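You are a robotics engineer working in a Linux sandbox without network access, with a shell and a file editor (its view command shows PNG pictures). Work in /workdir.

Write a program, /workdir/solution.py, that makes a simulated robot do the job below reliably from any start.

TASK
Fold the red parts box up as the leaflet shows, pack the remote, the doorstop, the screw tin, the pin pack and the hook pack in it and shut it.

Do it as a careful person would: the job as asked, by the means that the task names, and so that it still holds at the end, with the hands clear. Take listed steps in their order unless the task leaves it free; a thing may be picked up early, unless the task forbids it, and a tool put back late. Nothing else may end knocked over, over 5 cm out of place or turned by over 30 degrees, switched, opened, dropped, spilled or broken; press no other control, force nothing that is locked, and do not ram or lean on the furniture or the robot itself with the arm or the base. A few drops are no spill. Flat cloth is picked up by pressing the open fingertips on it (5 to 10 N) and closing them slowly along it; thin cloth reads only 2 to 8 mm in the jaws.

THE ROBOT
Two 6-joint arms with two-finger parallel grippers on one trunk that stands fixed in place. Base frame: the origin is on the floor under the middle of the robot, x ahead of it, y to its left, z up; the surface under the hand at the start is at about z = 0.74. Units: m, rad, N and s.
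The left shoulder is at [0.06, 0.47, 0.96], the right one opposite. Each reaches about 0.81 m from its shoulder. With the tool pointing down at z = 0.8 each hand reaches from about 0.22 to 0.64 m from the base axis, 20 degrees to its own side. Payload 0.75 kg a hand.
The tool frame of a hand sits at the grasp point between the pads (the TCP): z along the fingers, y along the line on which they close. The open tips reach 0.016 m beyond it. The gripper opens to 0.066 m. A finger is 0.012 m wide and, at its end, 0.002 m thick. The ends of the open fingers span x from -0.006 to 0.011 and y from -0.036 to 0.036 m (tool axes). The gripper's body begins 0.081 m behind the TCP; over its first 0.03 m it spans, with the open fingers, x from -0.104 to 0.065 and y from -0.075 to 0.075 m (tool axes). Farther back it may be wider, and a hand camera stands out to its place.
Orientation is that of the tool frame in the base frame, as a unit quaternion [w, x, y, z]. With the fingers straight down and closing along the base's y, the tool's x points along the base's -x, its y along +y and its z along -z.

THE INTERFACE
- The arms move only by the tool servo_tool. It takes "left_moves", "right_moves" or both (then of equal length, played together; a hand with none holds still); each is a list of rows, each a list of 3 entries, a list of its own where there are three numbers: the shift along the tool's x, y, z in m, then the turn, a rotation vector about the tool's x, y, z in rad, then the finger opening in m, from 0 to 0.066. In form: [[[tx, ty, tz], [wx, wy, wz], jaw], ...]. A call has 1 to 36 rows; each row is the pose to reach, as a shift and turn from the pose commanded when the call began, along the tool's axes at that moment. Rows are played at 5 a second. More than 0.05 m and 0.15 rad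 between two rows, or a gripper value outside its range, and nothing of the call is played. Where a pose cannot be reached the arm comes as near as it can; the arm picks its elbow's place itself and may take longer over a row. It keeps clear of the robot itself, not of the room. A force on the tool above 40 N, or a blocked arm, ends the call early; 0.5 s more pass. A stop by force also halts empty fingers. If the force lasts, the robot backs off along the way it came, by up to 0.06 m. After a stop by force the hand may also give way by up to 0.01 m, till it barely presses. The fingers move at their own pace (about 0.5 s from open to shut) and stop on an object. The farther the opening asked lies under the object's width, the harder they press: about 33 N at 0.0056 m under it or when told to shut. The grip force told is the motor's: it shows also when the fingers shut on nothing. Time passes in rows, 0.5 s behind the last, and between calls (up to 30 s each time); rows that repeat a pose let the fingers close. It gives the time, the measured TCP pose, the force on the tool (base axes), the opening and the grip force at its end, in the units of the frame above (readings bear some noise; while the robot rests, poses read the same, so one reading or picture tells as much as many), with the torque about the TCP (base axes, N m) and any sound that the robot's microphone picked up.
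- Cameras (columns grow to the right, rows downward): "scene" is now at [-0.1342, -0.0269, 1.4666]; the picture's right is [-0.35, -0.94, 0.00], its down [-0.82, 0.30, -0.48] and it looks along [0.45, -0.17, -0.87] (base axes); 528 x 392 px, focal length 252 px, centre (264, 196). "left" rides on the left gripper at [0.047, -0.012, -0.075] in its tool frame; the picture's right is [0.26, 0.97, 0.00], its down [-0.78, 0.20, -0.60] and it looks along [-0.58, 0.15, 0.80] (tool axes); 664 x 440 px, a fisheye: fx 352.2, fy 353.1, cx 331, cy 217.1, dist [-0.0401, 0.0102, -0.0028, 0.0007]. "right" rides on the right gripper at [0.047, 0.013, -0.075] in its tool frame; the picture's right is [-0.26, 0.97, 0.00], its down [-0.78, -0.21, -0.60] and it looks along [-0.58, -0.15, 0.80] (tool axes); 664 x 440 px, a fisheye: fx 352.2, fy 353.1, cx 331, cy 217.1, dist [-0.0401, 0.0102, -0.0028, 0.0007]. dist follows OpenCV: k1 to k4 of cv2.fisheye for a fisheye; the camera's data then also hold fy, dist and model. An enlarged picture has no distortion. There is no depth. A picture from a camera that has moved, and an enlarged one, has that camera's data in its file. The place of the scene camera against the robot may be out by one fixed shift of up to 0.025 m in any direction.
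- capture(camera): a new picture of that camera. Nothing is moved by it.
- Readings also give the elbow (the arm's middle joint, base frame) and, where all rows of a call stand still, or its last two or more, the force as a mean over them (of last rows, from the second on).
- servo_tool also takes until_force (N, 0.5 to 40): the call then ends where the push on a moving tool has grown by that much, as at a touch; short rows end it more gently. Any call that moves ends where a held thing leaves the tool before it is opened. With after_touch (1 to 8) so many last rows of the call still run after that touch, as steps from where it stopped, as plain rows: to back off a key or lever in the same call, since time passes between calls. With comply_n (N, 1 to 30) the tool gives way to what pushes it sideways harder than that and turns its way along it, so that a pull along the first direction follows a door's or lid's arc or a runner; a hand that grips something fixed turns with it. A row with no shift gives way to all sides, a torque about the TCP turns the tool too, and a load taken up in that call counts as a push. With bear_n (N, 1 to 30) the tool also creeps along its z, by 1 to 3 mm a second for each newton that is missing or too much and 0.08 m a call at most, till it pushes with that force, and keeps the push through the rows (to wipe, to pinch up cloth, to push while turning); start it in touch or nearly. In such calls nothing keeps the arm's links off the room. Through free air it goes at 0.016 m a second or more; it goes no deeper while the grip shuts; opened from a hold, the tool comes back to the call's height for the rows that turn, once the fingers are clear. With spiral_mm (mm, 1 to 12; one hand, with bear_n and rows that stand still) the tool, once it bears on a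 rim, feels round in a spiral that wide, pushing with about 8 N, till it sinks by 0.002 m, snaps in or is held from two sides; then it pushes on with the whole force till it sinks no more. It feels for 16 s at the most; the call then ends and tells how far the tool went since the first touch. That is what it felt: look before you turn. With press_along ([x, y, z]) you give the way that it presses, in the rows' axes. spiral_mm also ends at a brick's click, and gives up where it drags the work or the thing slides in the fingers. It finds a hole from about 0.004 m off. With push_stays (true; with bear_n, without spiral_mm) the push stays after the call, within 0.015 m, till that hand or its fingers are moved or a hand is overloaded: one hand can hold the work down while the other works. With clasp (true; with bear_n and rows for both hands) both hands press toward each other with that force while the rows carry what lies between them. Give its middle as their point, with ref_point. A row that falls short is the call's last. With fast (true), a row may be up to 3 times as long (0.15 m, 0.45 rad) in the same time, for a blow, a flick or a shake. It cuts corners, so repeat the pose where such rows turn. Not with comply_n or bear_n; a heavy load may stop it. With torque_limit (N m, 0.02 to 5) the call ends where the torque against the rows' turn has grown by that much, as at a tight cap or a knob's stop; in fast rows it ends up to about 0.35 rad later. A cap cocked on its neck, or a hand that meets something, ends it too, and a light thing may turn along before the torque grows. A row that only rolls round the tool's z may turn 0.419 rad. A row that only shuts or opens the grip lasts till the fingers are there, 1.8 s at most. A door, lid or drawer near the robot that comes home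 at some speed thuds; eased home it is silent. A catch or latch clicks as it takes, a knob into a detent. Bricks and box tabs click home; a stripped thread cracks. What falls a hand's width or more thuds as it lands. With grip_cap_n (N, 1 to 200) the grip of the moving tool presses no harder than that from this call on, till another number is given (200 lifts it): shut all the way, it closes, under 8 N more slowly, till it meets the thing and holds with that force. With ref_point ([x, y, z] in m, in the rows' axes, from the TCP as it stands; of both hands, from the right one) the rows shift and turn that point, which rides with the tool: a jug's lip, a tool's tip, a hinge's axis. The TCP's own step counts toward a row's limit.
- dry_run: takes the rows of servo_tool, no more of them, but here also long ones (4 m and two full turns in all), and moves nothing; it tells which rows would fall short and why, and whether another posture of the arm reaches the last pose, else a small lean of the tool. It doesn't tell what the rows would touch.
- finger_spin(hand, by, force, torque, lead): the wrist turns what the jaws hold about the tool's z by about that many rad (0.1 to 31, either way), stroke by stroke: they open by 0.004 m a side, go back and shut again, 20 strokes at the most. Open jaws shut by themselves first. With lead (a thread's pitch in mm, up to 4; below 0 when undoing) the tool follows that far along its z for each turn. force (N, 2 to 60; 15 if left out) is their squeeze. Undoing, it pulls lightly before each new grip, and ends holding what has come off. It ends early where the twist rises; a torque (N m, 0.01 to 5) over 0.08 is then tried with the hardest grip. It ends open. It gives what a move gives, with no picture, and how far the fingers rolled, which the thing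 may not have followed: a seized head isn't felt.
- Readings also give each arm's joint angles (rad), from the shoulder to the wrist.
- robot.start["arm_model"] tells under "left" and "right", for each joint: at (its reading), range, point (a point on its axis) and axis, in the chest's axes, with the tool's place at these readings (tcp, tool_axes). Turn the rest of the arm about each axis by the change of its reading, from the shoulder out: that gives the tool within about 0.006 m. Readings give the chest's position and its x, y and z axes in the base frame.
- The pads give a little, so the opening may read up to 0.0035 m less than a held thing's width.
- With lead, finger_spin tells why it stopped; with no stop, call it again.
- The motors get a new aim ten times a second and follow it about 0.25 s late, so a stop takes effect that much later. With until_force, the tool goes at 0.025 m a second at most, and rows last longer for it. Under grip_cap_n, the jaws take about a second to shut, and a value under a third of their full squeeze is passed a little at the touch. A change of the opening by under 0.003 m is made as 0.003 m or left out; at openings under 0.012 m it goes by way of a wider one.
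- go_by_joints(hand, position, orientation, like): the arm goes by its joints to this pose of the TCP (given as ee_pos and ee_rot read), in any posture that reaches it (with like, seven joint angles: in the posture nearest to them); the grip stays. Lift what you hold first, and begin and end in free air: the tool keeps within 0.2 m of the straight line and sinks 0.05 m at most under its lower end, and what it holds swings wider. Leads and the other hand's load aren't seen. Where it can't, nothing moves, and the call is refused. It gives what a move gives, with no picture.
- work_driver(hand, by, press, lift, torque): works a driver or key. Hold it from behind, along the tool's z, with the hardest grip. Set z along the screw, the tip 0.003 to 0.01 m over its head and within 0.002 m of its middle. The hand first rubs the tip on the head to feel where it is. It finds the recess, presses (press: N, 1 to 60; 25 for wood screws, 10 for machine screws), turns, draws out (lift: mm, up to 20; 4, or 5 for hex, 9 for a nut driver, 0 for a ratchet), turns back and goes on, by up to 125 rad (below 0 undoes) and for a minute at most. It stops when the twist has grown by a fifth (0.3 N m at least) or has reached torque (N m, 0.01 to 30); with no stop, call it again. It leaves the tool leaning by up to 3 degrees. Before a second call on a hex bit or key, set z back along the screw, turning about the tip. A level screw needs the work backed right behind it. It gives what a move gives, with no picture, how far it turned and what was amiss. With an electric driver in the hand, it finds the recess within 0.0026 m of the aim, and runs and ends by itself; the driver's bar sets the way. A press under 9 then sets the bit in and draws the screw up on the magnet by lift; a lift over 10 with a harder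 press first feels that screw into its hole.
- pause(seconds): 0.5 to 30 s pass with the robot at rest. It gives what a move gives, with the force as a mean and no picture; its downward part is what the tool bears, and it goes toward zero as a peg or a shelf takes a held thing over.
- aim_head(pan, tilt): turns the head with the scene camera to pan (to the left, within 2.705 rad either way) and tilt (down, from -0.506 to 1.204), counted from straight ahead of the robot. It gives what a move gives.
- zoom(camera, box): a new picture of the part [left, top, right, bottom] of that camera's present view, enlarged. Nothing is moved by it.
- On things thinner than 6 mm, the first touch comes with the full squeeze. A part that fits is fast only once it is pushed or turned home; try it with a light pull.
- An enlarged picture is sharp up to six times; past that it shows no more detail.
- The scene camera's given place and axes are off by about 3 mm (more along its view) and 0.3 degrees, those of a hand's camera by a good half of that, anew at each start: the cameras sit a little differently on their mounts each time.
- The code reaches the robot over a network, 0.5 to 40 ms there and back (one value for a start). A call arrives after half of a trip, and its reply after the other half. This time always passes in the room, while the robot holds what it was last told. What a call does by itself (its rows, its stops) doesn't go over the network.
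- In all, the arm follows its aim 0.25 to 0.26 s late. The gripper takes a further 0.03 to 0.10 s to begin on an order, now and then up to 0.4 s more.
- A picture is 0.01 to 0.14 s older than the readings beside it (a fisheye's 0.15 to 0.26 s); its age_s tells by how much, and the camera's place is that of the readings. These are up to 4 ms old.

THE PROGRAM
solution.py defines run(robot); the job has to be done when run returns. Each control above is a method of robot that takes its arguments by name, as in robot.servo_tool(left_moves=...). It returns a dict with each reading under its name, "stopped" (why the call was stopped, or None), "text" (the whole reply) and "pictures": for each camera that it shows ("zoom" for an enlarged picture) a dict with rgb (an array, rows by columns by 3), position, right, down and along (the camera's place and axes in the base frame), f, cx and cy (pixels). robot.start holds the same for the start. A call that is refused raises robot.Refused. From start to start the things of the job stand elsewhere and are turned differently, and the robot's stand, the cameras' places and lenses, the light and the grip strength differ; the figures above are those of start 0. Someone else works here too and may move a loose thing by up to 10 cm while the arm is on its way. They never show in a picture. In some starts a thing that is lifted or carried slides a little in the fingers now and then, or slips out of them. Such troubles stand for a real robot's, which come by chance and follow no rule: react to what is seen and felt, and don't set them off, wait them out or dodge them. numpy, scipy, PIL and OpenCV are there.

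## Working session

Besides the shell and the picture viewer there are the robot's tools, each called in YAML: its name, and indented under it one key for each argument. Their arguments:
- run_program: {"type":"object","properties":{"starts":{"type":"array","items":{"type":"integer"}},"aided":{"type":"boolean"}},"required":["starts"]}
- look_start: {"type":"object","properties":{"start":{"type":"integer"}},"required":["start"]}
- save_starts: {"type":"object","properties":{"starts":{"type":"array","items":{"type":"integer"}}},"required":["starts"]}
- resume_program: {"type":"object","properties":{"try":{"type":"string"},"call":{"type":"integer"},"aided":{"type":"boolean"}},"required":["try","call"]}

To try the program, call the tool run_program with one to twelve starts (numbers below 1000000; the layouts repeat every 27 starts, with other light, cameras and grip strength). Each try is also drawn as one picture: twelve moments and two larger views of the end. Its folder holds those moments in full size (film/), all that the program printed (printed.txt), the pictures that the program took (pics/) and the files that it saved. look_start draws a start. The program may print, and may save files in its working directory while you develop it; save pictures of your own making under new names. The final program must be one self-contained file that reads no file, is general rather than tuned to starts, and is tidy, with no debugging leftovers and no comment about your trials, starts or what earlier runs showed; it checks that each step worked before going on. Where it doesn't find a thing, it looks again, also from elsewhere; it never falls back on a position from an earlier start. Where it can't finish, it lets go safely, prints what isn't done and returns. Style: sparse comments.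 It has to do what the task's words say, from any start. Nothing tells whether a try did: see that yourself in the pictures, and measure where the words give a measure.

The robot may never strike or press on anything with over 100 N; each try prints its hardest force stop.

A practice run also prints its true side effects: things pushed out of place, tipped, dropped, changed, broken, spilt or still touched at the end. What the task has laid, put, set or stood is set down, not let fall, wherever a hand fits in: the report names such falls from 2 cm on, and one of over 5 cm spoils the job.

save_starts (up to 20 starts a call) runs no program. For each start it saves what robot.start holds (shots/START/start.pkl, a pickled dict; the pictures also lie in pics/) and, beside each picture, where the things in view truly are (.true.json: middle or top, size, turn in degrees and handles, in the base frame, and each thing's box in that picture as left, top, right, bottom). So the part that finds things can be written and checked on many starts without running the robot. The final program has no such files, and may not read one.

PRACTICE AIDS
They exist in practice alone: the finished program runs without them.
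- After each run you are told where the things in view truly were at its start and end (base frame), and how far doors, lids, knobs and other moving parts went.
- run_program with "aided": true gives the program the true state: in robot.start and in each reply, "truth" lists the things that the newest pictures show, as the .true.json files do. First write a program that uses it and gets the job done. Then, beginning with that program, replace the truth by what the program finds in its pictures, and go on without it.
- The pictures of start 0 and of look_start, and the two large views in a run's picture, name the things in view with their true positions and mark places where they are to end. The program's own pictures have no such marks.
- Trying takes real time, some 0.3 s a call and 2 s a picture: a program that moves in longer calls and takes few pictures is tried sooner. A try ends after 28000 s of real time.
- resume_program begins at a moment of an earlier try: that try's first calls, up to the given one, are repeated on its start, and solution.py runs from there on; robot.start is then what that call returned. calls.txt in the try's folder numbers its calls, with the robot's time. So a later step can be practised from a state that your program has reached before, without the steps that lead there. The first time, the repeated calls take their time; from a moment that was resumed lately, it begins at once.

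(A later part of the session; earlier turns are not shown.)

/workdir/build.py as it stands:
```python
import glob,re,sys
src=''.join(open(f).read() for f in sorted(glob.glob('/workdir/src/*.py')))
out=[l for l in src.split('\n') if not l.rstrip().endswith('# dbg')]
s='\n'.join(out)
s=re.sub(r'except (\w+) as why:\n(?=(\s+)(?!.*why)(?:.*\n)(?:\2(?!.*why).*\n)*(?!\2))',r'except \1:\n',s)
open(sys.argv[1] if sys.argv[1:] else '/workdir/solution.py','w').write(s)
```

```bash
cd /workdir && python3 build.py && python3 dev/tools/lint.py; cat src/10_geom.py src/20_arm.py
```

```text
unused globals ['run']
unused attrs set()
unused methods Failed []
unused methods Stopped []
unused methods View []
unused methods Arm []
unused methods Rig []
unused methods Box []
unused methods Section []
unused methods Clutter []
[]
import contextlib
import itertools
import re

import cv2
import numpy as np
from scipy import ndimage
from scipy.spatial.transform import Rotation

TABLE = 0.74
OPEN = 0.066
TIP = 0.016
GAP = 0.002
PAD_SLOPE = np.tan(np.radians(5.5))
EX, EY, EZ = np.eye(3)
inv = np.linalg.inv
norm = np.linalg.norm


class Failed(Exception):
    pass


class Stopped(Failed):
    pass


def skew(a):
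    return np.array([[0, -a[2], a[1]], [a[2], 0, -a[0]], [-a[1], a[0], 0]])


def rotvec(v):
    a = norm(v)
    if a < 1e-12:
        return np.eye(3)
    k = skew(np.asarray(v) / a)
    return np.eye(3) + np.sin(a) * k + (1 - np.cos(a)) * k @ k


def logrot(R):
    return Rotation.from_matrix(R).as_rotvec()


def turn(axis, degrees):
    return rotvec(np.asarray(axis, float) * np.radians(degrees))


def pose(p=(0, 0, 0), R=np.eye(3)):
    M = np.eye(4)
    M[:3, :3] = R
    M[:3, 3] = p
    return M


def about(point, axis, degrees):
    R = turn(axis, degrees)
    return pose(point - R @ point, R)


def apply(M, X):
    return np.asarray(X) @ M[:3, :3].T + M[:3, 3]


def unit(v):
    return np.asarray(v, float) / norm(v)


def axes(z, y):
    z = unit(z)
    y = unit(y - z * np.dot(y, z))
    return np.c_[np.cross(y, z), y, z]


def flat_pose(x, y, yaw):
    return pose([x, y, TABLE], rotvec([0, 0, yaw]))


def yaw_of(M):
    return np.arctan2(M[1, 0], M[0, 0])


def cosd(a):
    return np.cos(np.radians(a))


def sind(a):
    return np.sin(np.radians(a))


def wrap(a, period=2 * np.pi):
    return (a + period / 2) % period - period / 2


def fit(off, x, soft, steps=4):
    """Gauss-Newton on off(x) = (residuals, prior terms); residuals beyond soft count less."""
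    x = np.array(x, float)
    for _ in range(steps):
        r, prior = off(x)
        both = np.r_[r, prior]
        J = np.array([np.concatenate(off(x + d)) - both for d in np.eye(len(x)) * 1e-5]).T / 1e-5
        weight = np.r_[1 / (1 + (r / soft) ** 2), np.ones(len(prior))]
        information = J.T @ (J * weight[:, None])
        x -= np.linalg.solve(information + 1e-6 * np.eye(len(x)), J.T @ (weight * both))
    return x, off(x)[0], information


DOWN = axes(-EZ, EY)


class View:
    """A picture with its camera."""

    def __init__(self, pic):
        self.rgb = pic['rgb']
        U, _, V = np.linalg.svd(np.c_[pic['right'], pic['down'], pic['along']])
        self.M = pose(pic['position'], U @ V)
        self.f = np.array([pic['f'], pic.get('fy', pic['f'])])
        self.c = np.array([pic['cx'], pic['cy']])
        self.k = pic['dist'] if pic.get('model') == 'fisheye' else None
        f = self.rgb.astype(np.float32)
        self.lum = f.mean(2)
        self.red = cv2.GaussianBlur(f[..., 0] - (f[..., 1] + f[..., 2]) / 2, (0, 0), 0.7)
        f = cv2.GaussianBlur(f, (0, 0), 0.6)
        self.tint = (f[..., 0] - f[..., 1]) / (f[..., 0] + f[..., 1] + 15)
        dark = (self.tint < 0.2) & (f[..., 0] < 0.55 * np.percentile(f[..., 0], 75))
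        self.dark = ndimage.maximum_filter(ndimage.minimum_filter(dark, 5), 11).astype(np.float32)

    def bend(self, t):
        k, t2 = self.k, t * t
        return t * (1 + t2 * (k[0] + t2 * (k[1] + t2 * (k[2] + t2 * k[3]))))

    def project(self, X, M=None):
        M = self.M if M is None else M
        d = (X - M[:3, 3]) @ M[:3, :3]
        if self.k is None:
            s = 1 / np.maximum(d[..., 2], 1e-3)
        else:
            r = np.maximum(np.hypot(d[..., 0], d[..., 1]), 1e-9)
            s = self.bend(np.minimum(np.arctan2(r, d[..., 2]), 1.6)) / r
        return d[..., :2] * s[..., None] * self.f + self.c

    def rays(self, uv):
        m = (np.asarray(uv, float) - self.c) / self.f
        r = np.maximum(norm(m, axis=-1, keepdims=True), 1e-9)
        t = np.arctan(r) if self.k is None else r
        for _ in range(0 if self.k is None else 6):
            t = t + r - self.bend(t)
        return np.concatenate([m / r * np.sin(t), np.cos(t)], -1) @ self.M[:3, :3].T

    def on_plane(self, uv, z):
        d = self.rays(uv)
        return self.M[:3, 3] + d * (z - self.M[2, 3]) / d[..., 2:]

    def holds(self, uv, margin=0):
        h, w = self.lum.shape
        return (uv[..., 0] > margin) & (uv[..., 0] < w - margin) & (uv[..., 1] > margin) & (uv[..., 1] < h - margin)

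    def warp(self, X):
        uv = self.project(X).astype(np.float32)
        return cv2.remap(self.rgb, uv[..., 0] - 0.5, uv[..., 1] - 0.5, cv2.INTER_LINEAR), self.holds(uv, 1)


def sample(image, uv):
    return ndimage.map_coordinates(image, [uv[..., 1] - 0.5, uv[..., 0] - 0.5], order=1, mode='nearest')


JOINTS = [0, 1, 3, 4, 5, 6]
STRAIGHT, WRIST_STRAIGHT = 0.3, 0.15
BODY_FRONT = 0.232
STIFFNESS = np.array([50, 265, 227, 60, 70, 20])
NO_PUSH = np.zeros(6)
# Joint offsets, tool shift and turn, base shift and turn, sag under gravity.
ERROR_SPREAD = np.array([.02, .015, .015, .04, .04, .03] + [.003] * 3 + [.015] * 3 + [.01] * 3 + [.006] * 3
                        + [.03, .03, .12, .12])


def finger_outline():
    """Points on the outline of the open fingers, with the way along it and the way out."""
    rows = []
    for side in (-1, 1):
        for back in np.arange(0.002, 0.023, 0.002):
            y = side * (0.0325 + back * PAD_SLOPE)
            rows.append([[-0.0005 - 0.35 * back, y, TIP - back], [0.35, -side * PAD_SLOPE, 1], -EX])
            rows.append([[0.009 + 0.32 * back, y, TIP - back], [-0.32, -side * PAD_SLOPE, 1], EX])
        rows += [[[x, side * 0.0326, 0.015], EX, EZ] for x in np.arange(0, 0.007, 0.001)]
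    return np.array(rows).transpose(1, 0, 2)


def across_edge(view, M, X, along, out):
    """Pixels of edge points and their outward normals in the picture."""
    uv = view.project(X, M)
    d = view.project(X + 1e-3 * along, M) - uv
    n = np.c_[d[:, 1], -d[:, 0]] / (norm(d, axis=1)[:, None] + 1e-9)
    return uv, n * np.sign(((view.project(X + 1e-3 * out, M) - uv) * n).sum(1))[:, None]


def mount_error(view):
    """How far a hand's camera sits from its given place, from the open fingers in its picture."""
    X, along, out = finger_outline()
    lum, shift = cv2.GaussianBlur(view.lum, (0, 0), 0.7), np.zeros(3)
    for reach in (16, 10, 6, 4, 3):
        uv, n = across_edge(view, pose(shift) @ view.mount, X, along, out)
        s = np.arange(-reach - 1, reach + 1.1, 0.25)
        line = sample(lum, uv[:, None] + s[None, :, None] * n[:, None])
        rise = line[:, 8:] - line[:, :-8]
        contrast = rise / (line[:, :-8] + 30)
        rise[abs(np.arange(rise.shape[1]) - contrast.argmax(1)[:, None]) > 6] = 0
        found, good = uv + s[rise.argmax(1) + 4, None] * n, contrast.max(1) > 0.25
        shift, left, _ = fit(lambda x: (((view.project(X, pose(x) @ view.mount) - found) * n).sum(1)[good], x / 0.001),
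                             shift, reach / 5, 2)
    return shift if (abs(left) < 0.8).sum() > 0.7 * len(X) else None


class Arm:
    """Kinematics of one arm, with the errors of its readings and the lag of its soft joints."""

    def __init__(self, name, start):
        m = start['arm_model'][name]
        chest = np.array(start['chest position'])
        self.name = name
        self.at = np.array(m['at'])[JOINTS]
        self.points = np.array(m['point'])[JOINTS] + chest
        self.axes = np.array([unit(m['axis'][j]) for j in JOINTS])
        self.limits = np.array(m['range'])[JOINTS]
        self.cross = [(skew(a), skew(a) @ skew(a)) for a in self.axes]
        U, _, V = np.linalg.svd(np.array(m['tool_axes']).T)
        self.home = pose(np.array(m['tcp']) + chest, U @ V)
        self.error = np.zeros(len(ERROR_SPREAD))
        self.lag = np.array([[0, .0022], [.045, .012], [.026, .008], [.03, .003], [.035, .003], [0, .003]])
        self.lag_notes = []
        self.mount_errors = []
        self.slide = np.zeros(6)
        self.trim = np.zeros(6)
        self.read(start)
        self.jaw = min(max(self.width, 0), OPEN)
        self.restart()

    def read(self, reply):
        self.q = np.array(reply[self.name + '_joint angles'])[JOINTS]
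        w, x, y, z = reply[self.name + '_ee_rot']
        self.reading = pose(reply[self.name + '_ee_pos'], Rotation.from_quat([x, y, z, w]).as_matrix())
        M, J, _, _ = self.chain(self.q)
        off = np.r_[self.reading[:3, 3] - M[:3, 3], 0.1 * logrot(self.reading[:3, :3] @ M[:3, :3].T)]
        J[3:] *= 0.1
        self.q = self.q + np.linalg.solve(J.T @ J + 0.03 * np.eye(6), J.T @ off)
        self.width = reply[self.name + '_grip_width']
        self.squeeze = reply[self.name + '_finger_force']
        self.force = np.array(reply[self.name + '_ft_force'])

    def restart(self):
        self.command = self.aim(self.q, np.zeros(6))
        self.q_goal = self.q.copy()
        self.goal = self.where()
        self.push = NO_PUSH

    def chain(self, q):
        R, p = np.eye(3), np.zeros(3)
        A, P = np.empty((6, 3)), np.empty((6, 3))
        for j, d in enumerate(q - self.at):
            A[j], P[j] = R @ self.axes[j], R @ self.points[j] + p
            R = R @ (np.eye(3) + np.sin(d) * self.cross[j][0] + (1 - np.cos(d)) * self.cross[j][1])
            p = P[j] - R @ self.points[j]
        M = pose(p, R) @ self.home
        return M, np.r_[np.cross(A, M[:3, 3] - P).T, A.T], A, P

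    def levers(self, q):
        M, _, A, P = self.chain(q)
        d = M[:3, 3] - 0.12 * M[:3, 2] - P
        d[1] = 0.7 * d[1] + 0.6 * (P[2] - P[1])
        return (A[:, 1] * d[:, 0] - A[:, 0] * d[:, 1]) * [0, 1, 1, 1, 1, 0]

    def true_pose(self, q, error=None, levers=None):
        e = self.error if error is None else error
        levers = self.levers(q) if levers is None else levers
        M = self.chain(q + e[:6] + np.r_[0, e[18:], 0] * levers)[0] @ pose(e[6:9], rotvec(e[9:12]))
        R = rotvec(e[15:18])
        return pose(e[12:15] + self.points[1] - R @ self.points[1], R) @ M

    def where(self):
        return self.true_pose(self.q)

    def camera(self, view):
        return pose(np.median(self.mount_errors or [np.zeros(3)], axis=0)) @ view.mount

    def solve(self, M, q):
        """Joint readings at which the tool truly is at M, and by how much that falls short."""
        for _ in range(40):
            F = self.true_pose(q)
            off = np.r_[M[:3, 3] - F[:3, 3], 0.3 * logrot(M[:3, :3] @ F[:3, :3].T)]
            miss = norm(off)
            if miss < 5e-5:
                break
            J = self.chain(q + self.error[:6])[1]
            J[3:] *= 0.3
            step = np.linalg.solve(J.T @ J + (1e-6 + 0.02 * miss ** 2) * np.eye(6), J.T @ off)
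            q = np.clip(q + step * min(1, 0.4 / abs(step).max()), self.limits[:, 0], self.limits[:, 1])
        return q, miss

    def posture(self, way):
        """Joints in which to begin a way of poses, and its ease: below zero where it cannot be followed."""
        d = way[0][:3, 3] - self.points[0]
        q = np.array([np.arctan2(d[1], d[0]) * self.axes[0, 2], 0.6, 1.5, 0, 1, 0])
        R = self.chain(q)[0][:3, :3].T @ way[0][:3, :3]
        q[5] = np.arctan2(R[1, 0] - R[0, 1], R[0, 0] + R[1, 1]) * np.sign(self.axes[5] @ self.home[:3, 2])
        first, ease = None, 1
        for M in way[:1] + [M for A, B in zip(way, way[1:]) for M in between(A, B, 0.04, 0.2)]:
            q, miss = self.solve(M, q)
            first = q if first is None else first
            room = np.minimum(q - self.limits[:, 0], self.limits[:, 1] - q).min()
            tips = apply(self.chain(q)[0], [[0, y, TIP] for y in (-OPEN / 2, OPEN / 2)])
            if tips[:, 2].min() < TABLE + 0.03:
                room = min(room, 20 * (tips[:, 0].min() - BODY_FRONT))
            ease = min(ease, room, q[2] - STRAIGHT, abs(q[4]) - WRIST_STRAIGHT) if miss < 0.001 else min(ease, -0.1 - miss)
            if ease < -0.1:
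                break
        return first, ease

    def aim(self, q, slide, push=NO_PUSH):
        """The command that brings the joints to q while the tool pushes with a force and a torque."""
        bent = self.chain(q)[1].T @ push / STIFFNESS
        return self.chain(q - self.lag[:, 0] * self.levers(q) + self.lag[:, 1] * slide + self.trim + bent)[0]

    def note_lag(self):
        """Refit gravity sag and friction from where a free move came to rest."""
        X = np.c_[self.levers(self.q_goal), -self.slide]
        self.lag_notes.append((X, self.q - self.q_goal - self.trim + (X * self.lag).sum(1), self.lag.copy()))
        X, y, lags = map(np.array, zip(*self.lag_notes))
        weight = 0.004 / np.array([0.015, 0.003])
        for j in range(6):
            A = np.r_[X[:, j], np.diag(weight)]
            self.lag[j] = np.linalg.lstsq(A, np.r_[y[:, j], weight * lags[0, j]], rcond=None)[0]


def between(A, B, step, twist, least=1):
    d = logrot(A[:3, :3].T @ B[:3, :3])
    n = max(1, int(np.ceil(max(norm(B[:3, 3] - A[:3, 3]) / step, norm(d) / twist, least) - 1e-6)))
    return [pose(A[:3, 3] + (B[:3, 3] - A[:3, 3]) * k / n, A[:3, :3] @ rotvec(d * k / n)) for k in range(1, n + 1)]


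class Rig:
    """The robot, moved in true poses."""

    def __init__(self, robot):
        self.robot = robot
        self.left, self.right = self.arms = [Arm(name, robot.start) for name in ('left', 'right')]
        self.scene_shift = np.eye(4)
        self.clicks = 0

    def ask(self, call, **arguments):
        try:
            reply = getattr(self.robot, call)(**arguments)
        except self.robot.Refused as why:
            raise Stopped(str(why))
        self.reply, self.clock = reply, reply['clock']  # dbg
        self.clicks += str(reply.get('heard')).count('click')
        for arm in self.arms:
            arm.read(reply)
        return reply

    def travel(self, arm, M, q):
        """Free move by the joints to M, in the posture nearest to q."""
        q, miss = arm.solve(M, q)
        if miss > 0.002:
            raise Stopped('a pose is out of reach')
        arm.slide, arm.trim = np.clip((q - arm.q) / 0.02, -1, 1), np.zeros(6)
        aim = arm.aim(q, arm.slide)
        x, y, z, w = Rotation.from_matrix(aim[:3, :3]).as_quat()
        why = self.ask('go_by_joints', hand=arm.name, position=aim[:3, 3].tolist(), orientation=[w, x, y, z],
                       like=np.insert(q, 2, 0).tolist())['stopped']
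        arm.command, arm.goal, arm.q_goal, arm.push = aim, M, q, NO_PUSH
        if why:
            self.give_up(why)

    def give_up(self, why):
        for arm in self.arms:
            arm.restart()
        raise Stopped(why)

    def plan(self, arm, way, step, twist):
        rows, A, jaw, q, slide, push = [], arm.goal, arm.jaw, arm.q_goal, arm.slide, arm.push
        for item in way:
            B, to_jaw, to_push = (*item, NO_PUSH)[:3] if isinstance(item, tuple) else (item, jaw, NO_PUSH)
            line = between(A, B, step, twist, norm(to_push[:3] - push[:3]) / 7)
            for k, M in enumerate(line):
                q_next, miss = arm.solve(M, q)
                if miss > 0.004:
                    raise Stopped('a pose is out of reach')
                slide = np.clip(slide * 0.985 + (q_next - q) / 0.003, -1, 1)
                q, t = q_next, (k + 1) / len(line)
                now = push + (to_push - push) * t
                rows.append((arm.aim(q, slide, now), np.clip(jaw + (to_jaw - jaw) * t, 0, OPEN), M, q, slide, now))
            A, jaw, push = B, to_jaw, to_push
        return rows

    def play(self, plans, carrying=False, **options):
        """Send the planned rows. Card that slides out of the fingers stops a call; the rest is then sent again."""
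        while any(plans.values()):
            moves = {}
            for arm, rows in plans.items():
                steps = [(inv(arm.command) @ row[0], row[1]) for row in rows[:36]]
                moves[arm.name + '_moves'] = [[S[:3, 3].tolist(), logrot(S[:3, :3]).tolist(), float(jaw)] for S, jaw in steps]
            why = self.ask('servo_tool', **moves, **options)['stopped']
            for arm, rows in plans.items():
                arm.command, arm.jaw, arm.goal, arm.q_goal, arm.slide, arm.push = rows[:36][-1]
            if not why:
                plans = {arm: rows[36:] for arm, rows in plans.items()}
            elif carrying or 'left the tool' not in why:
                self.give_up(why)
            else:
                for arm in self.arms:
                    arm.command = arm.aim(arm.q, np.zeros(6))
                    if arm not in plans and arm.push.any():
                        push, arm.push = arm.push, NO_PUSH
                        self.move(arm, [(arm.goal, arm.jaw, push)] * 2)
                k = int(re.search(r'row (\d+)', why).group(1)) - 1
                n = max(len(between(arm.command, rows[k][0], 0.015, 0.08)) for arm, rows in plans.items())
                plans = {arm: [(M, *rows[k][1:]) for M in between(arm.command, rows[k][0], 1, 1, n)] + rows[k + 1:]
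                         for arm, rows in plans.items()}

    def move(self, arm, way, step=0.015, twist=0.08, **options):
        """Lead the tool through poses or (pose, opening, push) tuples."""
        self.play({arm: self.plan(arm, way, step, twist)}, **options)

    def move_both(self, left_way, right_way):
        """Lead both tools through ways of equal length, one row a step."""
        self.play({arm: self.plan(arm, way, 1, 1) for arm, way in zip(self.arms, (left_way, right_way))})

    def pause(self, seconds):
        self.ask('pause', seconds=seconds)

    def settle(self, arm, within=0.001, tries=3):
        """In free air: trim the aim until the tool rests at its goal."""
        for _ in range(tries):
            if norm(apply(arm.where(), EZ * TIP) - apply(arm.goal, EZ * TIP)) < within:
                return
            off = arm.q_goal - arm.q
            arm.trim = np.clip(arm.trim + 0.8 * off, -0.02, 0.02)
            arm.slide = np.clip(arm.slide + off / 0.003, -1, 1)
            self.move(arm, [arm.goal])

    def hand_view(self, arm):
        view = View(self.robot.capture(camera=arm.name)['pictures'][arm.name])
        view.arm, view.q = arm, arm.q.copy()
        view.mount = inv(arm.chain(arm.q)[0]) @ view.M
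        if arm.width > OPEN - 0.0005 and len(arm.mount_errors) < 9:
            arm.mount_errors += [e for e in [mount_error(view)] if e is not None]
        view.M = arm.where() @ arm.camera(view)
        return view

    def aim_head(self, X):
        d = X - self.robot.start['pictures']['scene']['position']
        self.ask('aim_head', pan=float(np.arctan2(d[1], d[0])), tilt=float(np.arctan2(-d[2], norm(d[:2]))))
        return self.scene_view()

    def scene_view(self):
        self.wide = View(self.robot.capture(camera='scene')['pictures']['scene'])
        self.wide.M = self.scene_shift @ self.wide.M
        self.wide.given = inv(self.scene_shift) @ self.wide.M
        return self.wide

    def zoom(self, X, margin=4):
        """Enlarged scene picture that holds the points X."""
        uv = self.wide.project(np.asarray(X), self.scene_shift @ self.wide.given)
        h, w = self.wide.lum.shape
        half = min(max(np.max(np.ptp(uv, axis=0) / [w, h]) / 2 + margin / w, 1 / 12), 0.5) * np.array([w, h])
        middle = np.clip((uv.min(0) + uv.max(0)) / 2, half, [w, h] - half)
        reply = self.robot.zoom(camera='scene', box=[int(round(v)) for v in (*(middle - half), *(middle + half))])
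        self.last = reply  # dbg
        view = View(reply['pictures']['zoom'])
        view.arm, view.given = None, view.M
        view.M = self.scene_shift @ view.M
        return view
```

```bash
cd /workdir && cat src/44_items.py src/70_lid.py src/80_job.py; cat dev/dbg.py; cat dev/e35.py
```

```text
# Length, width and height; a thing's frame lies under its middle, with x along its length.
SIZES = {'remote': (0.14, 0.04, 0.019), 'doorstop': (0.09, 0.036, 0.022), 'screw tin': (0.05, 0.05, 0.021),
         'pin pack': (0.06, 0.04, 0.02), 'hook pack': (0.066, 0.042, 0.021)}
BLOCKS = ('remote', 'pin pack', 'hook pack')
HUES = {'doorstop': (13, 35), 'pin pack': (37, 68), 'hook pack': (85, 170)}
ROUNDING = {'remote': 0.003, 'hook pack': 0.002}
CLEAR_ENOUGH = {'remote': 0.75, 'doorstop': 0.62, 'screw tin': 0.8, 'pin pack': 0.5, 'hook pack': 0.58}
SHELF = np.array([[x, y, TABLE] for x in (0.22, 0.78) for y in (-0.18, 0.42)])


def ring(radius, z, n=24):
    a = np.linspace(0, 2 * np.pi, n, endpoint=False)
    return np.c_[radius * np.cos(a), radius * np.sin(a), np.full(n, z)]


def corners_of(name):
    """The corners of what shows in a thing's own colour."""
    length, width, height = SIZES[name]
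    if name == 'screw tin':
        return ring(width / 2 - 0.0005, height)
    profile = [(-0.5, 0), (-0.5, 1), (0.5, 1), (0.5, 0)]
    if name == 'doorstop':
        profile[1:2] = [(-0.5, 0.1), (0.3, 1)]
    V = np.array([[x * length, y * width, z * height] for x, z in profile for y in (-0.5, 0.5)])
    inward = np.sign([0, 0, height / 2] - V) * ROUNDING.get(name, 0)
    return np.concatenate([V + inward * (1 - keep) for keep in np.eye(3)])


def balanced(view):
    """The picture with the table as plain white, and its hue and saturation."""
    rgb = cv2.GaussianBlur(view.rgb.astype(np.float32), (0, 0), 0.7) + 3
    grey = (np.ptp(rgb, axis=2) < 0.33 * rgb.max(2))
    grey &= rgb.sum(2) >= 0.7 * np.percentile(rgb.sum(2)[grey], 85)
    rgb /= np.median(rgb[grey], axis=0)
    return rgb, *np.moveaxis(cv2.cvtColor(rgb, cv2.COLOR_RGB2HSV), 2, 0)[:2]


def likeness(view, name):
    """A picture that rises by one or more where the thing's colour begins."""
    rgb, hue, saturation = balanced(view)
    if name in HUES:
        return np.clip((saturation - 0.1) / 0.12, 0, 1) * (hue > HUES[name][0]) * (hue < HUES[name][1])
    if name == 'remote':
        return np.clip(-np.log(rgb.max(2)) / 0.4, 0, None) * np.clip((0.55 - saturation) / 0.15, 0, 1)
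    return np.clip(np.log(rgb.min(2)) / 0.1 + 1, -4, None)


def silhouette(V, eye, n=48):
    """Points round the corners V as the eye sees them, and the level ways out from them."""
    flat = (V - eye)[:, :2] / (eye[2] - V[:, 2:])
    hull = cv2.convexHull(flat.astype(np.float32), returnPoints=False)[:, 0]
    a, b = hull, np.roll(hull, -1)
    side = flat[b] - flat[a]
    ends = np.cumsum(norm(side, axis=1))
    s = (np.arange(n) + 0.5) * ends[-1] / n
    k = np.searchsorted(ends, s)
    length = norm(side[k], axis=1, keepdims=True)
    return V[b[k]] + (V[a[k]] - V[b[k]]) * (ends[k] - s)[:, None] / length, np.cross(np.c_[side[k] / length, s * 0], EZ)


def match_thing(view, image, name, places, yaws, depths):
    """For each place: how well the thing's outline shows there, and at which yaw. Red card may tint its sides."""
    scores, middle, V = [], places.mean(0), corners_of(name)
    shapes = [V, V[V[:, 2] > 0.01]] if name in BLOCKS and middle[2] > TABLE + CARD / 2 else [V]
    for V, yaw in itertools.product(shapes, yaws):
        X, out = silhouette(apply(pose(middle, rotvec([0, 0, yaw])), V), view.M[:3, 3])
        X = X + (places - middle)[:, None]
        steps = [sample(image, view.project(X - d * out)) - sample(image, view.project(X + d * out)) for d in depths]
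        scores.append(np.clip(steps, -0.3, 1).mean((0, 2)))
    return np.max(scores, 0), np.asarray(yaws)[np.argmax(scores, 0) % len(yaws)]


def yaw_steps(name):
    return np.radians(np.arange(0, {'screw tin': 1, 'doorstop': 360}.get(name, 180), 10))


def square(middle, span, step):
    return middle + np.mgrid[-span:span + 1e-6:step, -span:span + 1e-6:step, :1].reshape(3, -1).T


def fit_thing(view, name, M, span, yaws):
    """The thing's pose within span of M, and the share of its outline that shows."""
    image, p = likeness(view, name), M[:3, 3]
    for span, step, depths, twist in ((span, 0.003, [0.004], 5), (0.004, 0.001, [0.001, 0.002, 0.003], 1.5),
                                      (0.001, 0.0005, [0.001, 0.002, 0.003], 0)):
        places = square(p, span, step)
        scores, found = match_thing(view, image, name, places, yaws, depths)
        p, yaw = places[scores.argmax()], found[scores.argmax()]
        yaws = yaw + np.radians(twist / 2) * np.arange(-2, 3)[:1 if name == 'screw tin' else 5]
    return pose(p, rotvec([0, 0, yaw])), match_thing(view, image, name, p[None], [yaw], [0.003])[0][0]


def thing_guesses(view, name, region):
    """The likeliest poses of a thing within a level rectangle."""
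    image = likeness(view, name)
    places = table_grid(0.004, region[0, 2], *np.c_[region.min(0), region.max(0)][:2]).reshape(-1, 3)
    around = [view.project(places + step + EZ * SIZES[name][2] * 0.8) for step in ring(0.015, 0, 8)]
    places = places[(sample(image, np.array(around)) > 0.7).mean(0) > 0.2]
    if not len(places):
        return
    scores, yaws = match_thing(view, image, name, places, yaw_steps(name), [0.004])
    for _ in range(3):
        k = scores.argmax()
        if scores[k] > 0.35:
            yield pose(places[k], rotvec([0, 0, yaws[k]]))
        scores[norm(places - places[k], axis=1) < 0.04] = 0


def on_card(box, p):
    return panel_at(apply(inv(box.B), p)[:2]) in [NAMES.index(name) for name in ('floor', 'back', 'lid')]


def is_packed(box, name, M):
    """Whether the thing lies in the box, clear of where the wings and the flap go."""
    X = apply(inv(box.B) @ M, corners_of(name))
    return abs(X[:, 0]).max() < 0.092 and -0.092 < X[:, 1].min() and X[:, 1].max() < 0.076


def find_thing(rig, box, name, views, last=None):
    """The pose of a thing, if a close look confirms it where it was last or where one of the views suggests."""
    def guesses():
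        yield from [(views[0][0], last)] if last is not None else []
        for view, region in views:
            for M in sorted(thing_guesses(view, name, region), key=lambda M: -fit_thing(view, name, M, 0.003, [yaw_of(M)])[1]):
                yield view, M

    best = (CLEAR_ENOUGH[name], None)
    for view, guess in guesses():
        M = pose([*guess[:2, 3], TABLE + CARD * on_card(box, guess[:3, 3])], guess[:3, :3])
        M, score = fit_thing(view if view.arm else rig.zoom(apply(M, corners_of(name)), 8), name, M, 0.009, yaw_steps(name))
        print('   look', name, round(score, 2), np.round(M[:3, 3], 3), round(np.degrees(yaw_of(M))))  # dbg
        if score > 0.87 or guess is last and score > 0.85 * CLEAR_ENOUGH[name] and is_packed(box, name, M):
            return M
        best = max(best, (score, M), key=lambda o: o[0])
    return best[1]


def find_by_hand(rig, box, names):
    """Look for things with the hands' cameras, from above."""
    found = {}
    for arm, x, y in ((rig.right, 0.33, -0.2), (rig.left, 0.3, 0.05), (rig.left, 0.46, 0.16), (rig.left, 0.3, 0.3),
                      (rig.right, 0.42, -0.1), (rig.right, 0.38, -0.42)):
        if len(found) < len(names):
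            p = np.array([x, y, TABLE + 0.27])
            M = pose(p, leaning(arm, p, 80 * (x - 0.46)))
            rig.travel(arm, M, arm.posture([M])[0])
            rig.move(arm, [(M, OPEN)] * 4)
            view = rig.hand_view(arm)
            region = view.on_plane(view.c, TABLE) + np.array([[-0.22, -0.22, 0], [0.22, 0.22, 0]])
            seen = {name: find_thing(rig, box, name, [(view, region)]) for name in names if name not in found}
            found |= {name: M for name, M in seen.items() if M is not None}
            park(rig, arm)
    return found


def hold_box(rig, box):
    """The left hand takes the near wall and keeps the box down."""
    arm, M = rig.left, wall_grip(box, 'near', 0.035, 1, 0.022)
    p, across = apply(M, [0.003, 0, TIP]), box.B[:3, 0]
    for tilt in (15, 22, 29, 36, 43):
        grips = [tips_at(p, turn(across, -tilt) @ M[:3, :3] @ turn(EZ, spin)) for spin in (0, 180)]
        grip = min(grips, key=lambda G: G[:3, 0] @ box.B[:3, 1])
        q, ease = arm.posture([lifted(grip, 0.07), lifted(grip, -0.03)])
        if ease > 0.03:
            break
    arrive(rig, arm, box, lifted(grip, 0.07), q)
    rig.move(arm, [(lifted(grip, 0.035), 0.025), grip], grip_cap_n=200)
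    rig.move(arm, [(grip, 0)] * 4 + [(grip, 0, pushing(grip, p, -15 * EZ))] * 2)


def on_panel(box, name, point, **angles):
    return apply(box.but(box.B, angles).frames()[name], point)


def raise_lid(rig, box):
    """While the left hand holds the box, carry the lid up by its far wing, which may turn between the pads."""
    hold_box(rig, box)
    arm, across, angles = rig.right, box.B[:3, 0], np.linspace(box.angle['back'], 90, 16)
    ways = [[tips_at(on_panel(box, 'far wing', [WING + 0.024, -0.24, CARD / 2], back=a),
                     turn(across, -0.55 * a) @ axes(-EZ, flip * across)) for a in angles] for flip in (1, -1)]
    way, q = easiest(arm, [(way, [lifted(way[0], 0.08)] + way[::3]) for way in ways])
    rig.travel(arm, lifted(way[0], 0.08), q)
    rig.move(arm, [(lifted(way[0], 0.03), 0.03), way[0]], grip_cap_n=200)
    rig.move(arm, [(way[0], 0)] * 5, grip_cap_n=15)
    rig.move(arm, way, carrying=True)
    rig.pause(5)
    rig.move(arm, [M for M, a in zip(way, angles) if a > 35][::-1])
    withdraw(rig, arm, 0.03)
    withdraw(rig, rig.left, 0.025)
    clear_hands(rig)


def behind_lid(box, back, lid, depth=-0.003):
    """The open right fingertips on the lid's outside."""
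    p = on_panel(box, 'lid', [0.01, -FLAP + np.interp(back + lid, [90, 150], [0.025, 0.05]), depth], back=back, lid=lid)
    return tips_at(p, turn(box.B[:3, 0], np.interp(back + lid, [90, 170], [50, 30])) @ axes(-EZ, box.B[:3, 0]))


def from_front(box, p, tilt=55):
    return tips_at(p, turn(box.B[:3, 0], -tilt) @ axes(-EZ, box.B[:3, 1]))


def lower_lid(rig, box, target):
    """The left fingertips stop the box from sliding while the right ones push the lid over; they stay on it."""
    left, right = rig.arms
    back, lid, ahead = box.angle['back'], box.angle['lid'], box.B[:3, 1]
    stop = from_front(box, apply(box.B, [0, FRONT + 0.005, 0.036]))
    before = pose(0.04 * ahead) @ stop
    arrive(rig, left, box, lifted(before, 0.07), left.posture([before, stop])[0])
    rig.move(left, [(before, 0.003), stop], grip_cap_n=200)
    stages = [(a, lid) for a in np.linspace(back, 90, int((90 - back) / 9) + 1)]
    stages += [(90, a) for a in np.linspace(lid, target, int(abs(target - lid) / 7) + 2)[1:]]
    way, start = [behind_lid(box, *stage) for stage in stages], behind_lid(box, back, lid, -0.03)
    away = pose(-0.04 * ahead) @ start
    rig.travel(right, lifted(away, 0.07), right.posture([away] + way)[0])
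    rig.move(right, [(away, 0.05), start], grip_cap_n=200)
    rig.move(right, way + way[-1:] * 10)
    show(rig, right, 'pushed', box.B);look(rig, box.B, (0, 0, .06), .16)  # dbg
    rig.move(left, [pose(0.06 * ahead) @ stop, pose(0.07 * ahead + 0.08 * EZ) @ stop])


def tuck_flap(rig, box, bend):
    """One left finger keeps the lid down while the other bends the flap in, against the right hand, and leads it into the box."""
    left, right = rig.arms
    lid, flap = 68, box.angle['flap']
    lower_lid(rig, box, lid + 2)
    box.angle['back'] = 90
    locate(rig, box, {'lid': (lid - 6, lid + 6), 'flap': (flap - 4, flap + 12)}, ['back'])
    save(rig, 'held', box=box.__dict__)  # dbg
    along, ahead, flap = box.B[:3, 0], box.B[:3, 1], box.angle['flap']
    backing = apply(box.B, [0, -FRONT - CARD / 2, 0.04])
    R = turn(along, 35) @ axes(-EZ, along)
    behind = pose(backing - R @ [0.009 if R[2, 0] > 0 else -0.001, 0, TIP], R)

    def on_flap(lid, flap, force=0., off=0.):
        p = on_panel(box, 'flap', [0, -FLAP - 0.026, -0.001 - off], back=90, lid=lid, flap=flap)
        gap = np.interp(flap, [65, 90], [0.04, 0.031])
        M = from_front(box, p, np.interp(flap, [65, 105], [28, 42])) @ pose([0, -gap / 2, 0])
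        return M, gap - GAP, pushing(M, p, force * unit(backing + 0.012 * EZ - p))

    def bear(start, end):
        stages = [*np.linspace(start, end, 4)[1:], end]
        rig.move_both([on_flap(*stage) for stage in stages],
                      [(behind, 0.05, pushing(behind, backing, stage[2] * ahead)) for stage in stages])
        return (left.where() - left.goal - right.where() + right.goal)[:3, 3] @ ahead

    rig.move(left, [on_flap(lid, flap, 0, 0.025), on_flap(lid, flap, 0, 0.008)])
    rig.settle(left)
    rig.move(left, [on_flap(lid, flap)] * 2, step=0.004)
    rig.move(right, [lifted(right.goal, 0.025), pose(0.06 * EZ - 0.03 * ahead) @ behind, pose(-0.025 * ahead) @ behind])
    rig.move(right, [behind] * 2, step=0.006)
    more, stage = 0, (lid, flap, 0)
    for lid, angle in [(lid, a) for a in np.linspace(flap, bend, 5)[1:]] + [(a, bend) for a in (lid, 72, 76, 79)]:
        last, stage = stage, (lid, angle, np.clip(0.09 * (angle - flap) + more, 0, 12))
        too_wide = bear(last, stage)
        more += 300 * (too_wide - 0.001)
        print('   tuck', np.round(stage, 1), round(too_wide * 1000, 1), np.round((left.where() - left.goal)[:3, 3] * 1000, 1), end='');look(rig, box.B, (0, 0, .06), .12)  # dbg
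    bear(stage, (lid, 92, 0))
    box.angle.update(back=90, lid=lid + 1, flap=max(flap, 0.58 * bend))
    show(rig, left, 'eased', box.B);look(rig, box.B, (0, 0, .06), .12)  # dbg
    rig.move(right, [pose(-0.02 * ahead) @ behind, pose(0.06 * EZ - 0.02 * ahead) @ behind, behind_lid(box, 90, lid, -0.025)])
    rig.move(right, [behind_lid(box, 90, lid + 2)] * 2, step=0.005)
    show(rig, right, 'on lid', box.B);look(rig, box.B, (0, 0, .06), .12)  # dbg
    rig.move(left, [left.goal @ pose([0, 0, -0.05]), pose(0.05 * ahead + 0.1 * EZ) @ left.goal])


def press_lid(rig, box):
    """Press the lid home, step by step as long as it gives way."""
    arm, back, lid = rig.right, box.angle['back'], box.angle['lid']
    if norm(arm.goal[:3, 3] - behind_lid(box, back, lid)[:3, 3]) > 0.03:
        above = behind_lid(box, back, lid, -0.06)
        arrive(rig, arm, box, above, arm.posture([above, behind_lid(box, 90, 90)])[0])
        rig.move(arm, [(behind_lid(box, back, lid, -0.01), 0.05)], grip_cap_n=200)
    for t in np.linspace(0, 1, 5)[1:]:
        M = behind_lid(box, back + t * (90 - back), lid + t * (90 - lid))
        rig.move(arm, [(M, 0.05, pushing(M, M[:3, 3], -3 * EZ))] * 2, step=0.005)
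        show(rig, arm, 'press', box.B);look(rig, box.B, (0, 0, .06), .12)  # dbg
        if (arm.where() - M)[2, 3] > 0.009:
            break
    rig.pause(3)
    rig.move(arm, [lifted(arm.goal, 0.02), lifted(arm.goal, 0.08)], step=0.01)
    clear_hands(rig)
    rig.pause(5)


# Where the box is kept: while it lies flat, while its front is pressed home, and after that.
FLAT_HOME, PRESS_HOME, HOME = flat_pose(0.385, -0.255, 0), flat_pose(0.39, -0.16, 0), flat_pose(0.39, -0.18, 0)
NEAR_WING_HOME = flat_pose(0.412, -0.18, 0.1)
SIDE_HOMES = {'near': flat_pose(0.42, -0.255, 0), 'far': flat_pose(0.395, -0.255, 0)}


def clear_hands(rig):
    """Let go of everything and put both hands out of the way."""
    for arm in rig.arms:
        if arm.where()[2, 3] < TABLE + 0.11:
            shut_on_nothing = arm.width < 0.005 and arm.squeeze < 1 and arm.jaw > 0
            with contextlib.suppress(Stopped):
                withdraw(rig, arm, arm.jaw if shut_on_nothing else OPEN)
    for arm in rig.arms * 2:
        with contextlib.suppress(Stopped):
            park(rig, arm)


def repeat(rig, box, what, done, action, unknown={}, tries=8):
    """Try an action till a look at the box shows that it has worked."""
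    for attempt in range(tries):
        if done():
            return
        print('STEP', what, attempt, 't=%.0f' % rig.clock)  # dbg
        try:
            action(attempt)
            park(rig, rig.right)
            locate(rig, box, unknown)
        except Stopped as why:
            print('   stopped:', why)  # dbg
            clear_hands(rig)
            locate(rig, box, unknown)
    if not done():
        raise Failed(what)


def keep_at(rig, box, B, within=0.02):
    def there(limit=within):
        turned = abs(wrap(yaw_of(box.B) - yaw_of(B))) if max(box.angle['near'], box.angle['far']) > 48 else 0
        return norm(box.B[:3, 3] - B[:3, 3]) < limit and turned < 4 * limit
    try:
        repeat(rig, box, 'the box is not in place', there, lambda _: shift_box(rig, box, B), tries=4)
    except Failed:
        if not there(2 * within):
            raise


def raise_panel(rig, box, name, B, enough, first, final, within=0.02):
    targets = [first]

    def action(attempt):
        if max(box.angle['near'], box.angle['far']) > 48 or not can_pry(rig, box, name):
            keep_at(rig, box, B, within)
        half_way = box.angle[name] > 52 and first != final
        target = max(targets[-1] + 5, final) if half_way else first
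        if pry(rig, box, name, target, 4 * (target >= final), (-2.5, -2, -3)[attempt % 3]):
            targets.append(target)
    repeat(rig, box, f'the {name} is not up', lambda: box.angle[name] >= enough and max(targets) >= final, action, {name: (0, 112)}, 20)


def can_pry(rig, box, name):
    C = box.crease(name)
    return any(rig.right.posture([stand(C, 0.009, lean, gap, 0, flip) for lean, gap in ((-5, WIDE), (20, 0.05), (40, 0.05))])[1] > 0.05
               for flip in (1, -1))


def raise_sides(rig, box):
    for name in ('near', 'far') if can_pry(rig, box, 'near') or not can_pry(rig, box, 'far') else ('far', 'near'):
        raise_panel(rig, box, name, SIDE_HOMES[name], 77, 115, 138)


def fold_ears(rig, box):
    keep_at(rig, box, FLAT_HOME, 0.015)
    held = None
    for name, target, x in (('near back ear', 160, -0.07), ('far back ear', 160, -0.07), ('far front ear', 150, -0.07),
                            ('near front ear', 150, 0.07)):
        def action(attempt):
            nonlocal held
            if held != x or rig.left.goal[2, 3] > TABLE + 0.05:
                clear_hands(rig)
                keep_at(rig, box, FLAT_HOME)
                hold_down(rig, box, x)
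                held = x
            fold_ear(rig, box, name, min(target + 6 * attempt, 168))
        repeat(rig, box, f'the {name} is not in', lambda: box.angle[name] > 78, action, {name: (-6, 116)}, 5)
    clear_hands(rig)


def lock_front(rig, box):
    raise_panel(rig, box, 'inner', FLAT_HOME, 84, 125, 170)
    raise_panel(rig, box, 'front', FLAT_HOME, 33, 80, 80)
    save(rig, 'front', box=box.__dict__)  # dbg
    for attempt in range(4):
        try:
            if attempt:
                keep_at(rig, box, FLAT_HOME)
            roll_front(rig, box)
            clicks = press_home(rig, box, PRESS_HOME)
        except Stopped as why:
            print('   stopped:', why)  # dbg
            clear_hands(rig)
            clicks = 0
        locate(rig, box, {'front': (20, 94)})
        if clicks >= 2 and box.angle['front'] > 80:
            box.angle.update(ROLLED)
            box.fixed |= set(ROLLED)
            return
        if box.angle['top'] > 20:
            box.angle.update(SPRUNG)
            locate(rig, box, {'front': (20, 94)})
    raise Failed('the front wall is not locked')


def fold_lid_edges(rig, box):
    raise_panel(rig, box, 'flap', HOME, 52, 118, 118)
    raise_panel(rig, box, 'far wing', HOME, 83, 115, 150)
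    raise_panel(rig, box, 'near wing', NEAR_WING_HOME, 83, 115, 150, 0.012)
    box.fixed |= {'flap', 'far wing', 'near wing'}


def shut_box(rig, box):
    keep_at(rig, box, HOME, 0.015)
    repeat(rig, box, 'the back wall is not up', lambda: box.angle['back'] > 20, lambda _: raise_lid(rig, box), {'back': (0, 70)}, 4)
    save(rig, 'raised', box=box.__dict__)  # dbg

    def action(attempt):
        if box.lid_down() < 160:
            keep_at(rig, box, HOME, 0.015)
            tuck_flap(rig, box, 110 + 3 * attempt)
        press_lid(rig, box)
    repeat(rig, box, 'the lid is not shut', lambda: box.lid_down() > 176, action, {'back': (24, 90), 'lid': (0, 94)}, 6)


STEPS = {'fold the sides up': raise_sides, 'fold the ears in': fold_ears, 'lock the front wall': lock_front,
         'fold the wings and the flap': fold_lid_edges, 'pack the things': pack_things, 'shut the lid': shut_box}


def run(robot):
    robot = Counting(robot)  # dbg
    rig, to_do = Rig(robot), list(STEPS)
    try:
        box = survey(rig)
        save(rig, 'survey', box=box.__dict__)  # dbg
        for what, step in STEPS.items():
            step(rig, box)
            to_do.remove(what)
            save(rig, step.__name__, box=box.__dict__)  # dbg
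    except Failed as why:
        print(f'Given up: {why}. Not done: {", ".join(to_do)}.')
    clear_hands(rig)


import pickle, json, os
np.set_printoptions(precision=4, suppress=True, linewidth=200)
def show(rig,arm,tag='',B=None):
    M=arm.where();G=arm.goal;p=apply(M,EZ*TIP);g=apply(G,EZ*TIP)
    if B is not None: p=apply(inv(B),p);g=apply(inv(B),g)
    s=[k+': '+str(v) for k,v in rig.reply.items() if 'sound' in k or 'heard' in k]
    print(f"{tag:8s} t={rig.clock:.0f} {arm.name[0]} tip",np.round(p*1000,1),'off',np.round((p-g)*1000,1),'rot',np.round(np.degrees(logrot(M[:3,:3]@G[:3,:3].T)),1),'F',arm.force,'w',arm.width,arm.squeeze,*s)
def truth(r,B=None):
    o=[]
    for t in r.get('truth',[]):
        if t['name']=='red parts box': o.append(f"box {t['centre']} yaw {t['yaw']} tilt {t['tilt']}")
        elif 'now' in t and 'red parts' in t['name']: o.append(f"{t['name'][14:]}={t['now']:.0f}") if abs(t['now'])>.4 else 0
    print('   TRUTH','; '.join(o))
class Counting:
    def __init__(s,robot,n=0): s._r=robot;s.n=n;s.start=robot.start;s.Refused=robot.Refused
    def __getattr__(s,k):
        if k.startswith('_'): raise AttributeError(k)
        f=getattr(s._r,k)
        def g(**kw):
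            s.n+=1;r=f(**kw);s.zooms=s.__dict__.get('zooms',0)+(k=='zoom')
            if k in('servo_tool','go_by_joints'):
                h=kw.get('hand') or ('left' if 'left_moves' in kw else 'right');w,x,y,z=r[h+'_ee_rot'];Rm=Rotation.from_quat([x,y,z,w]).as_matrix()
                open('trace.txt','a').write(f"{s.n} t={r['clock']:.0f} {k[:5]} {h[0]} n={len(kw.get(h+'_moves',[]))} p={np.round(np.array(r[h+'_ee_pos'])*1000)} z={np.round(Rm[:,2],2)} w={r[h+'_grip_width']} {r[h+'_finger_force']} F={r[h+'_ft_force']} | {tstr(r)}\n")
            if r.get('stopped'): print('STOP',s.n,k,r['stopped'])
            for l in r.get('text','').split('\n'):
                if k in('servo_tool','go_by_joints','pause') and not l.startswith(('clock','left_','right_','chest','head pan','right joints allow','left joints allow','stops so far','stopped in')): print('NOTE',s.n,l,[x for x in r if not x.startswith(('clock','left','right','chest','head','text','truth','pictures','stopped'))])
            return r
        return g
def _enc(o):
    if isinstance(o,Arm): return ('ARM',dict(o.__dict__))
    return o
def save(rig,name,**extra):
    d={k:v for k,v in rig.__dict__.items() if k not in('robot','left','right','arms','wide','last')}
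    w=dict(rig.wide.__dict__);w.pop('arm',None)
    pickle.dump((rig.robot.n,d,[dict(a.__dict__) for a in rig.arms],w,rig.robot.start,extra),open(f'ck_{name}.pkl','wb'))
    print('CHECKPOINT',name,'call',rig.robot.n)
def load(robot,path):
    n,d,arms,w,start,extra=pickle.load(open(path,'rb'))
    robot=Counting(robot,n);robot.start=start
    rig=Rig.__new__(Rig);rig.clicks=0;rig.__dict__.update(d);rig.robot=robot;rig.arms=[]
    for a in arms:
        A=Arm.__new__(Arm);A.push=NO_PUSH;A.__dict__.update(a);rig.arms.append(A)
    rig.left,rig.right=rig.arms
    rig.wide=View.__new__(View);rig.wide.__dict__.update(w)
    return rig,extra
def look(rig,B,c=(0,0,0),r=0.13):
    z=rig.zoom(apply(B,np.array(c)+np.array([[r,r,0],[-r,-r,0],[r,-r,0],[-r,r,0]])));print('      ',tstr(rig.last));return z
def resume(robot,path,n=None):
    rig,ex=load(robot,'/workdir/runs/'+path);box=Box(None);box.__dict__.update(ex['box'])
    if n:
        rig.robot.n=n;rig.ask('pause',seconds=.5)
        for a in rig.arms:
            a.jaw=min(a.width,OPEN);a.restart();M=pose(PARKED[a.name],DOWN);rig.travel(a,M,a.posture([M])[0])
    return rig,box
def go_on(rig,box,*steps):
    try:
        for step in steps:
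            step(rig,box);save(rig,step.__name__,box=box.__dict__)
    except Failed as why: print('GIVEN UP',why)
    clear_hands(rig)
def tipat(p,R,y=0): return pose(np.asarray(p)-R@[0.0025,y,TIP],R)
def peek(rig,arm,side=-1,half=60):
    """zoom of the hand camera on a fingertip"""
    v=rig.hand_view(arm) if not hasattr(arm,'tipuv') else None
    if v is not None: arm.mount0=v.mount;arm.tipuv=(v.f,v.c,v.k)
    V=View.__new__(View);V.f,V.c,V.k=arm.tipuv;V.M=arm.mount0
    uv=V.project(np.array([.0025,side*(arm.width/2+.0015),TIP]))
    r=rig.robot.zoom(camera=arm.name,box=[int(uv[0]-half*1.5),int(uv[1]-half),int(uv[0]+half*1.5),int(uv[1]+half)]);truth(r)
TN={'right side':'near','left side':'far','front wall':'front','wall top':'top','inner wall':'inner','back wall':'back','lid':'lid','lid flap':'flap','right lid wing':'near wing','left lid wing':'far wing'}
for a,b in(('right','near'),('left','far')):
    for e_ in('front','back'): TN[f'{a} {e_} ear']=f'{b} {e_} ear'
def angs(r): return {TN[t['name'][14:]]:t['now'] for t in r.get('truth',[]) if 'now' in t and t['name'][14:] in TN}
QUIET=[]
def tstr(r):
    b=[f"{t['centre']} {t['yaw']-180 if t['yaw']>0 else t['yaw']+180:.0f}/{t['tilt']}" for t in r.get('truth',[]) if t['name']=='red parts box']
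    return ' '.join(b)+' '+' '.join(f"{''.join(w[0] for w in k.split()) if ' ' in k else k}={v:.0f}" for k,v in sorted(angs(r).items()) if abs(v)>.5 and k not in QUIET)
def S(rig,arm,C,tag,flip=1):
    p=apply(inv(C)@arm.where(),[.0025,-flip*(arm.width+GAP)/2,TIP]);d=np.degrees(logrot(arm.where()[:3,:3]@arm.goal[:3,:3].T))@C[:3,:3]
    print(f"{tag:22s} anchor",np.round(p*1000,1),'rot',np.round(d,1),'Fz',arm.force[2],'w',arm.width,arm.squeeze,'|',tstr(rig.reply))
def true_box(rig,box,lid=False):
    look_at=apply(box.B,[[.16,.2,0],[-.16,-.37,0],[.16,-.37,0],[-.16,.2,0]])
    if lid: rig.zoom(apply(box.B,[[.14,-.2,0],[-.14,-.37,0],[.14,-.37,0],[-.14,-.2,0]]));box.angle.update(angs(rig.last))
    rig.zoom(look_at);r=rig.last;box.angle.update(angs(r))
    P=[];Q=[]
    for t in r['truth']:
        n=TN.get(t['name'][14:])
        if t['name']=='red parts box': P.append([0,0]);Q.append(t['centre'][:2]);yaw=np.radians(t['yaw']-180)
        elif n in('near','far','front','back'): P.append(PANELS[n][1][:2]);Q.append(t['pivot'][:2])
    P,Q=np.array(P),np.array(Q)
    if len(P)>2:
        a,b=P-P.mean(0),Q-Q.mean(0);yaw=np.arctan2((a[:,0]*b[:,1]-a[:,1]*b[:,0]).sum(),(a*b).sum())
    c=Q.mean(0)-rotvec([0,0,yaw])[:2,:2]@P.mean(0)
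    T=flat_pose(*c,yaw)
    if not hasattr(rig,'true_off'): rig.true_off=box.B@inv(T)
    box.B=rig.true_off@T;return box
def astr(box): return f"{np.round(box.B[:2,3],3)} {np.degrees(yaw_of(box.B)):.1f} "+' '.join(f"{''.join(w[0] for w in k.split()) if ' ' in k else k}={v:.0f}" for k,v in box.angle.items() if abs(v)>.5 and k not in box.fixed)
def truth_of(rig,name):
    for t in rig.reply.get('truth',[]):
        if t['name']==name: print('   TRUE',name,t['centre'],t['yaw'],t['tilt'])

def note(rig,box,unknown):
    T=[t for t in rig.last.get('truth',[]) if t['name']=='red parts box']
    with open('locates.pkl','ab') as f: pickle.dump(dict(zoom=rig.robot.zooms,n=rig.robot.n,B=box.B,angle=dict(box.angle),fixed=set(box.fixed),unknown=unknown,shift=rig.scene_shift,T=T,TA=angs(rig.last)),f)


def run(robot):
    rig,box=resume(robot,'079_start30/ck_fold_lid_edges.pkl',704)
    QUIET.extend(['front','inner','top','near front ear','far front ear','near back ear','far back ear','near','far'])
    go_on(rig,box,pack_things,shut_box)
```

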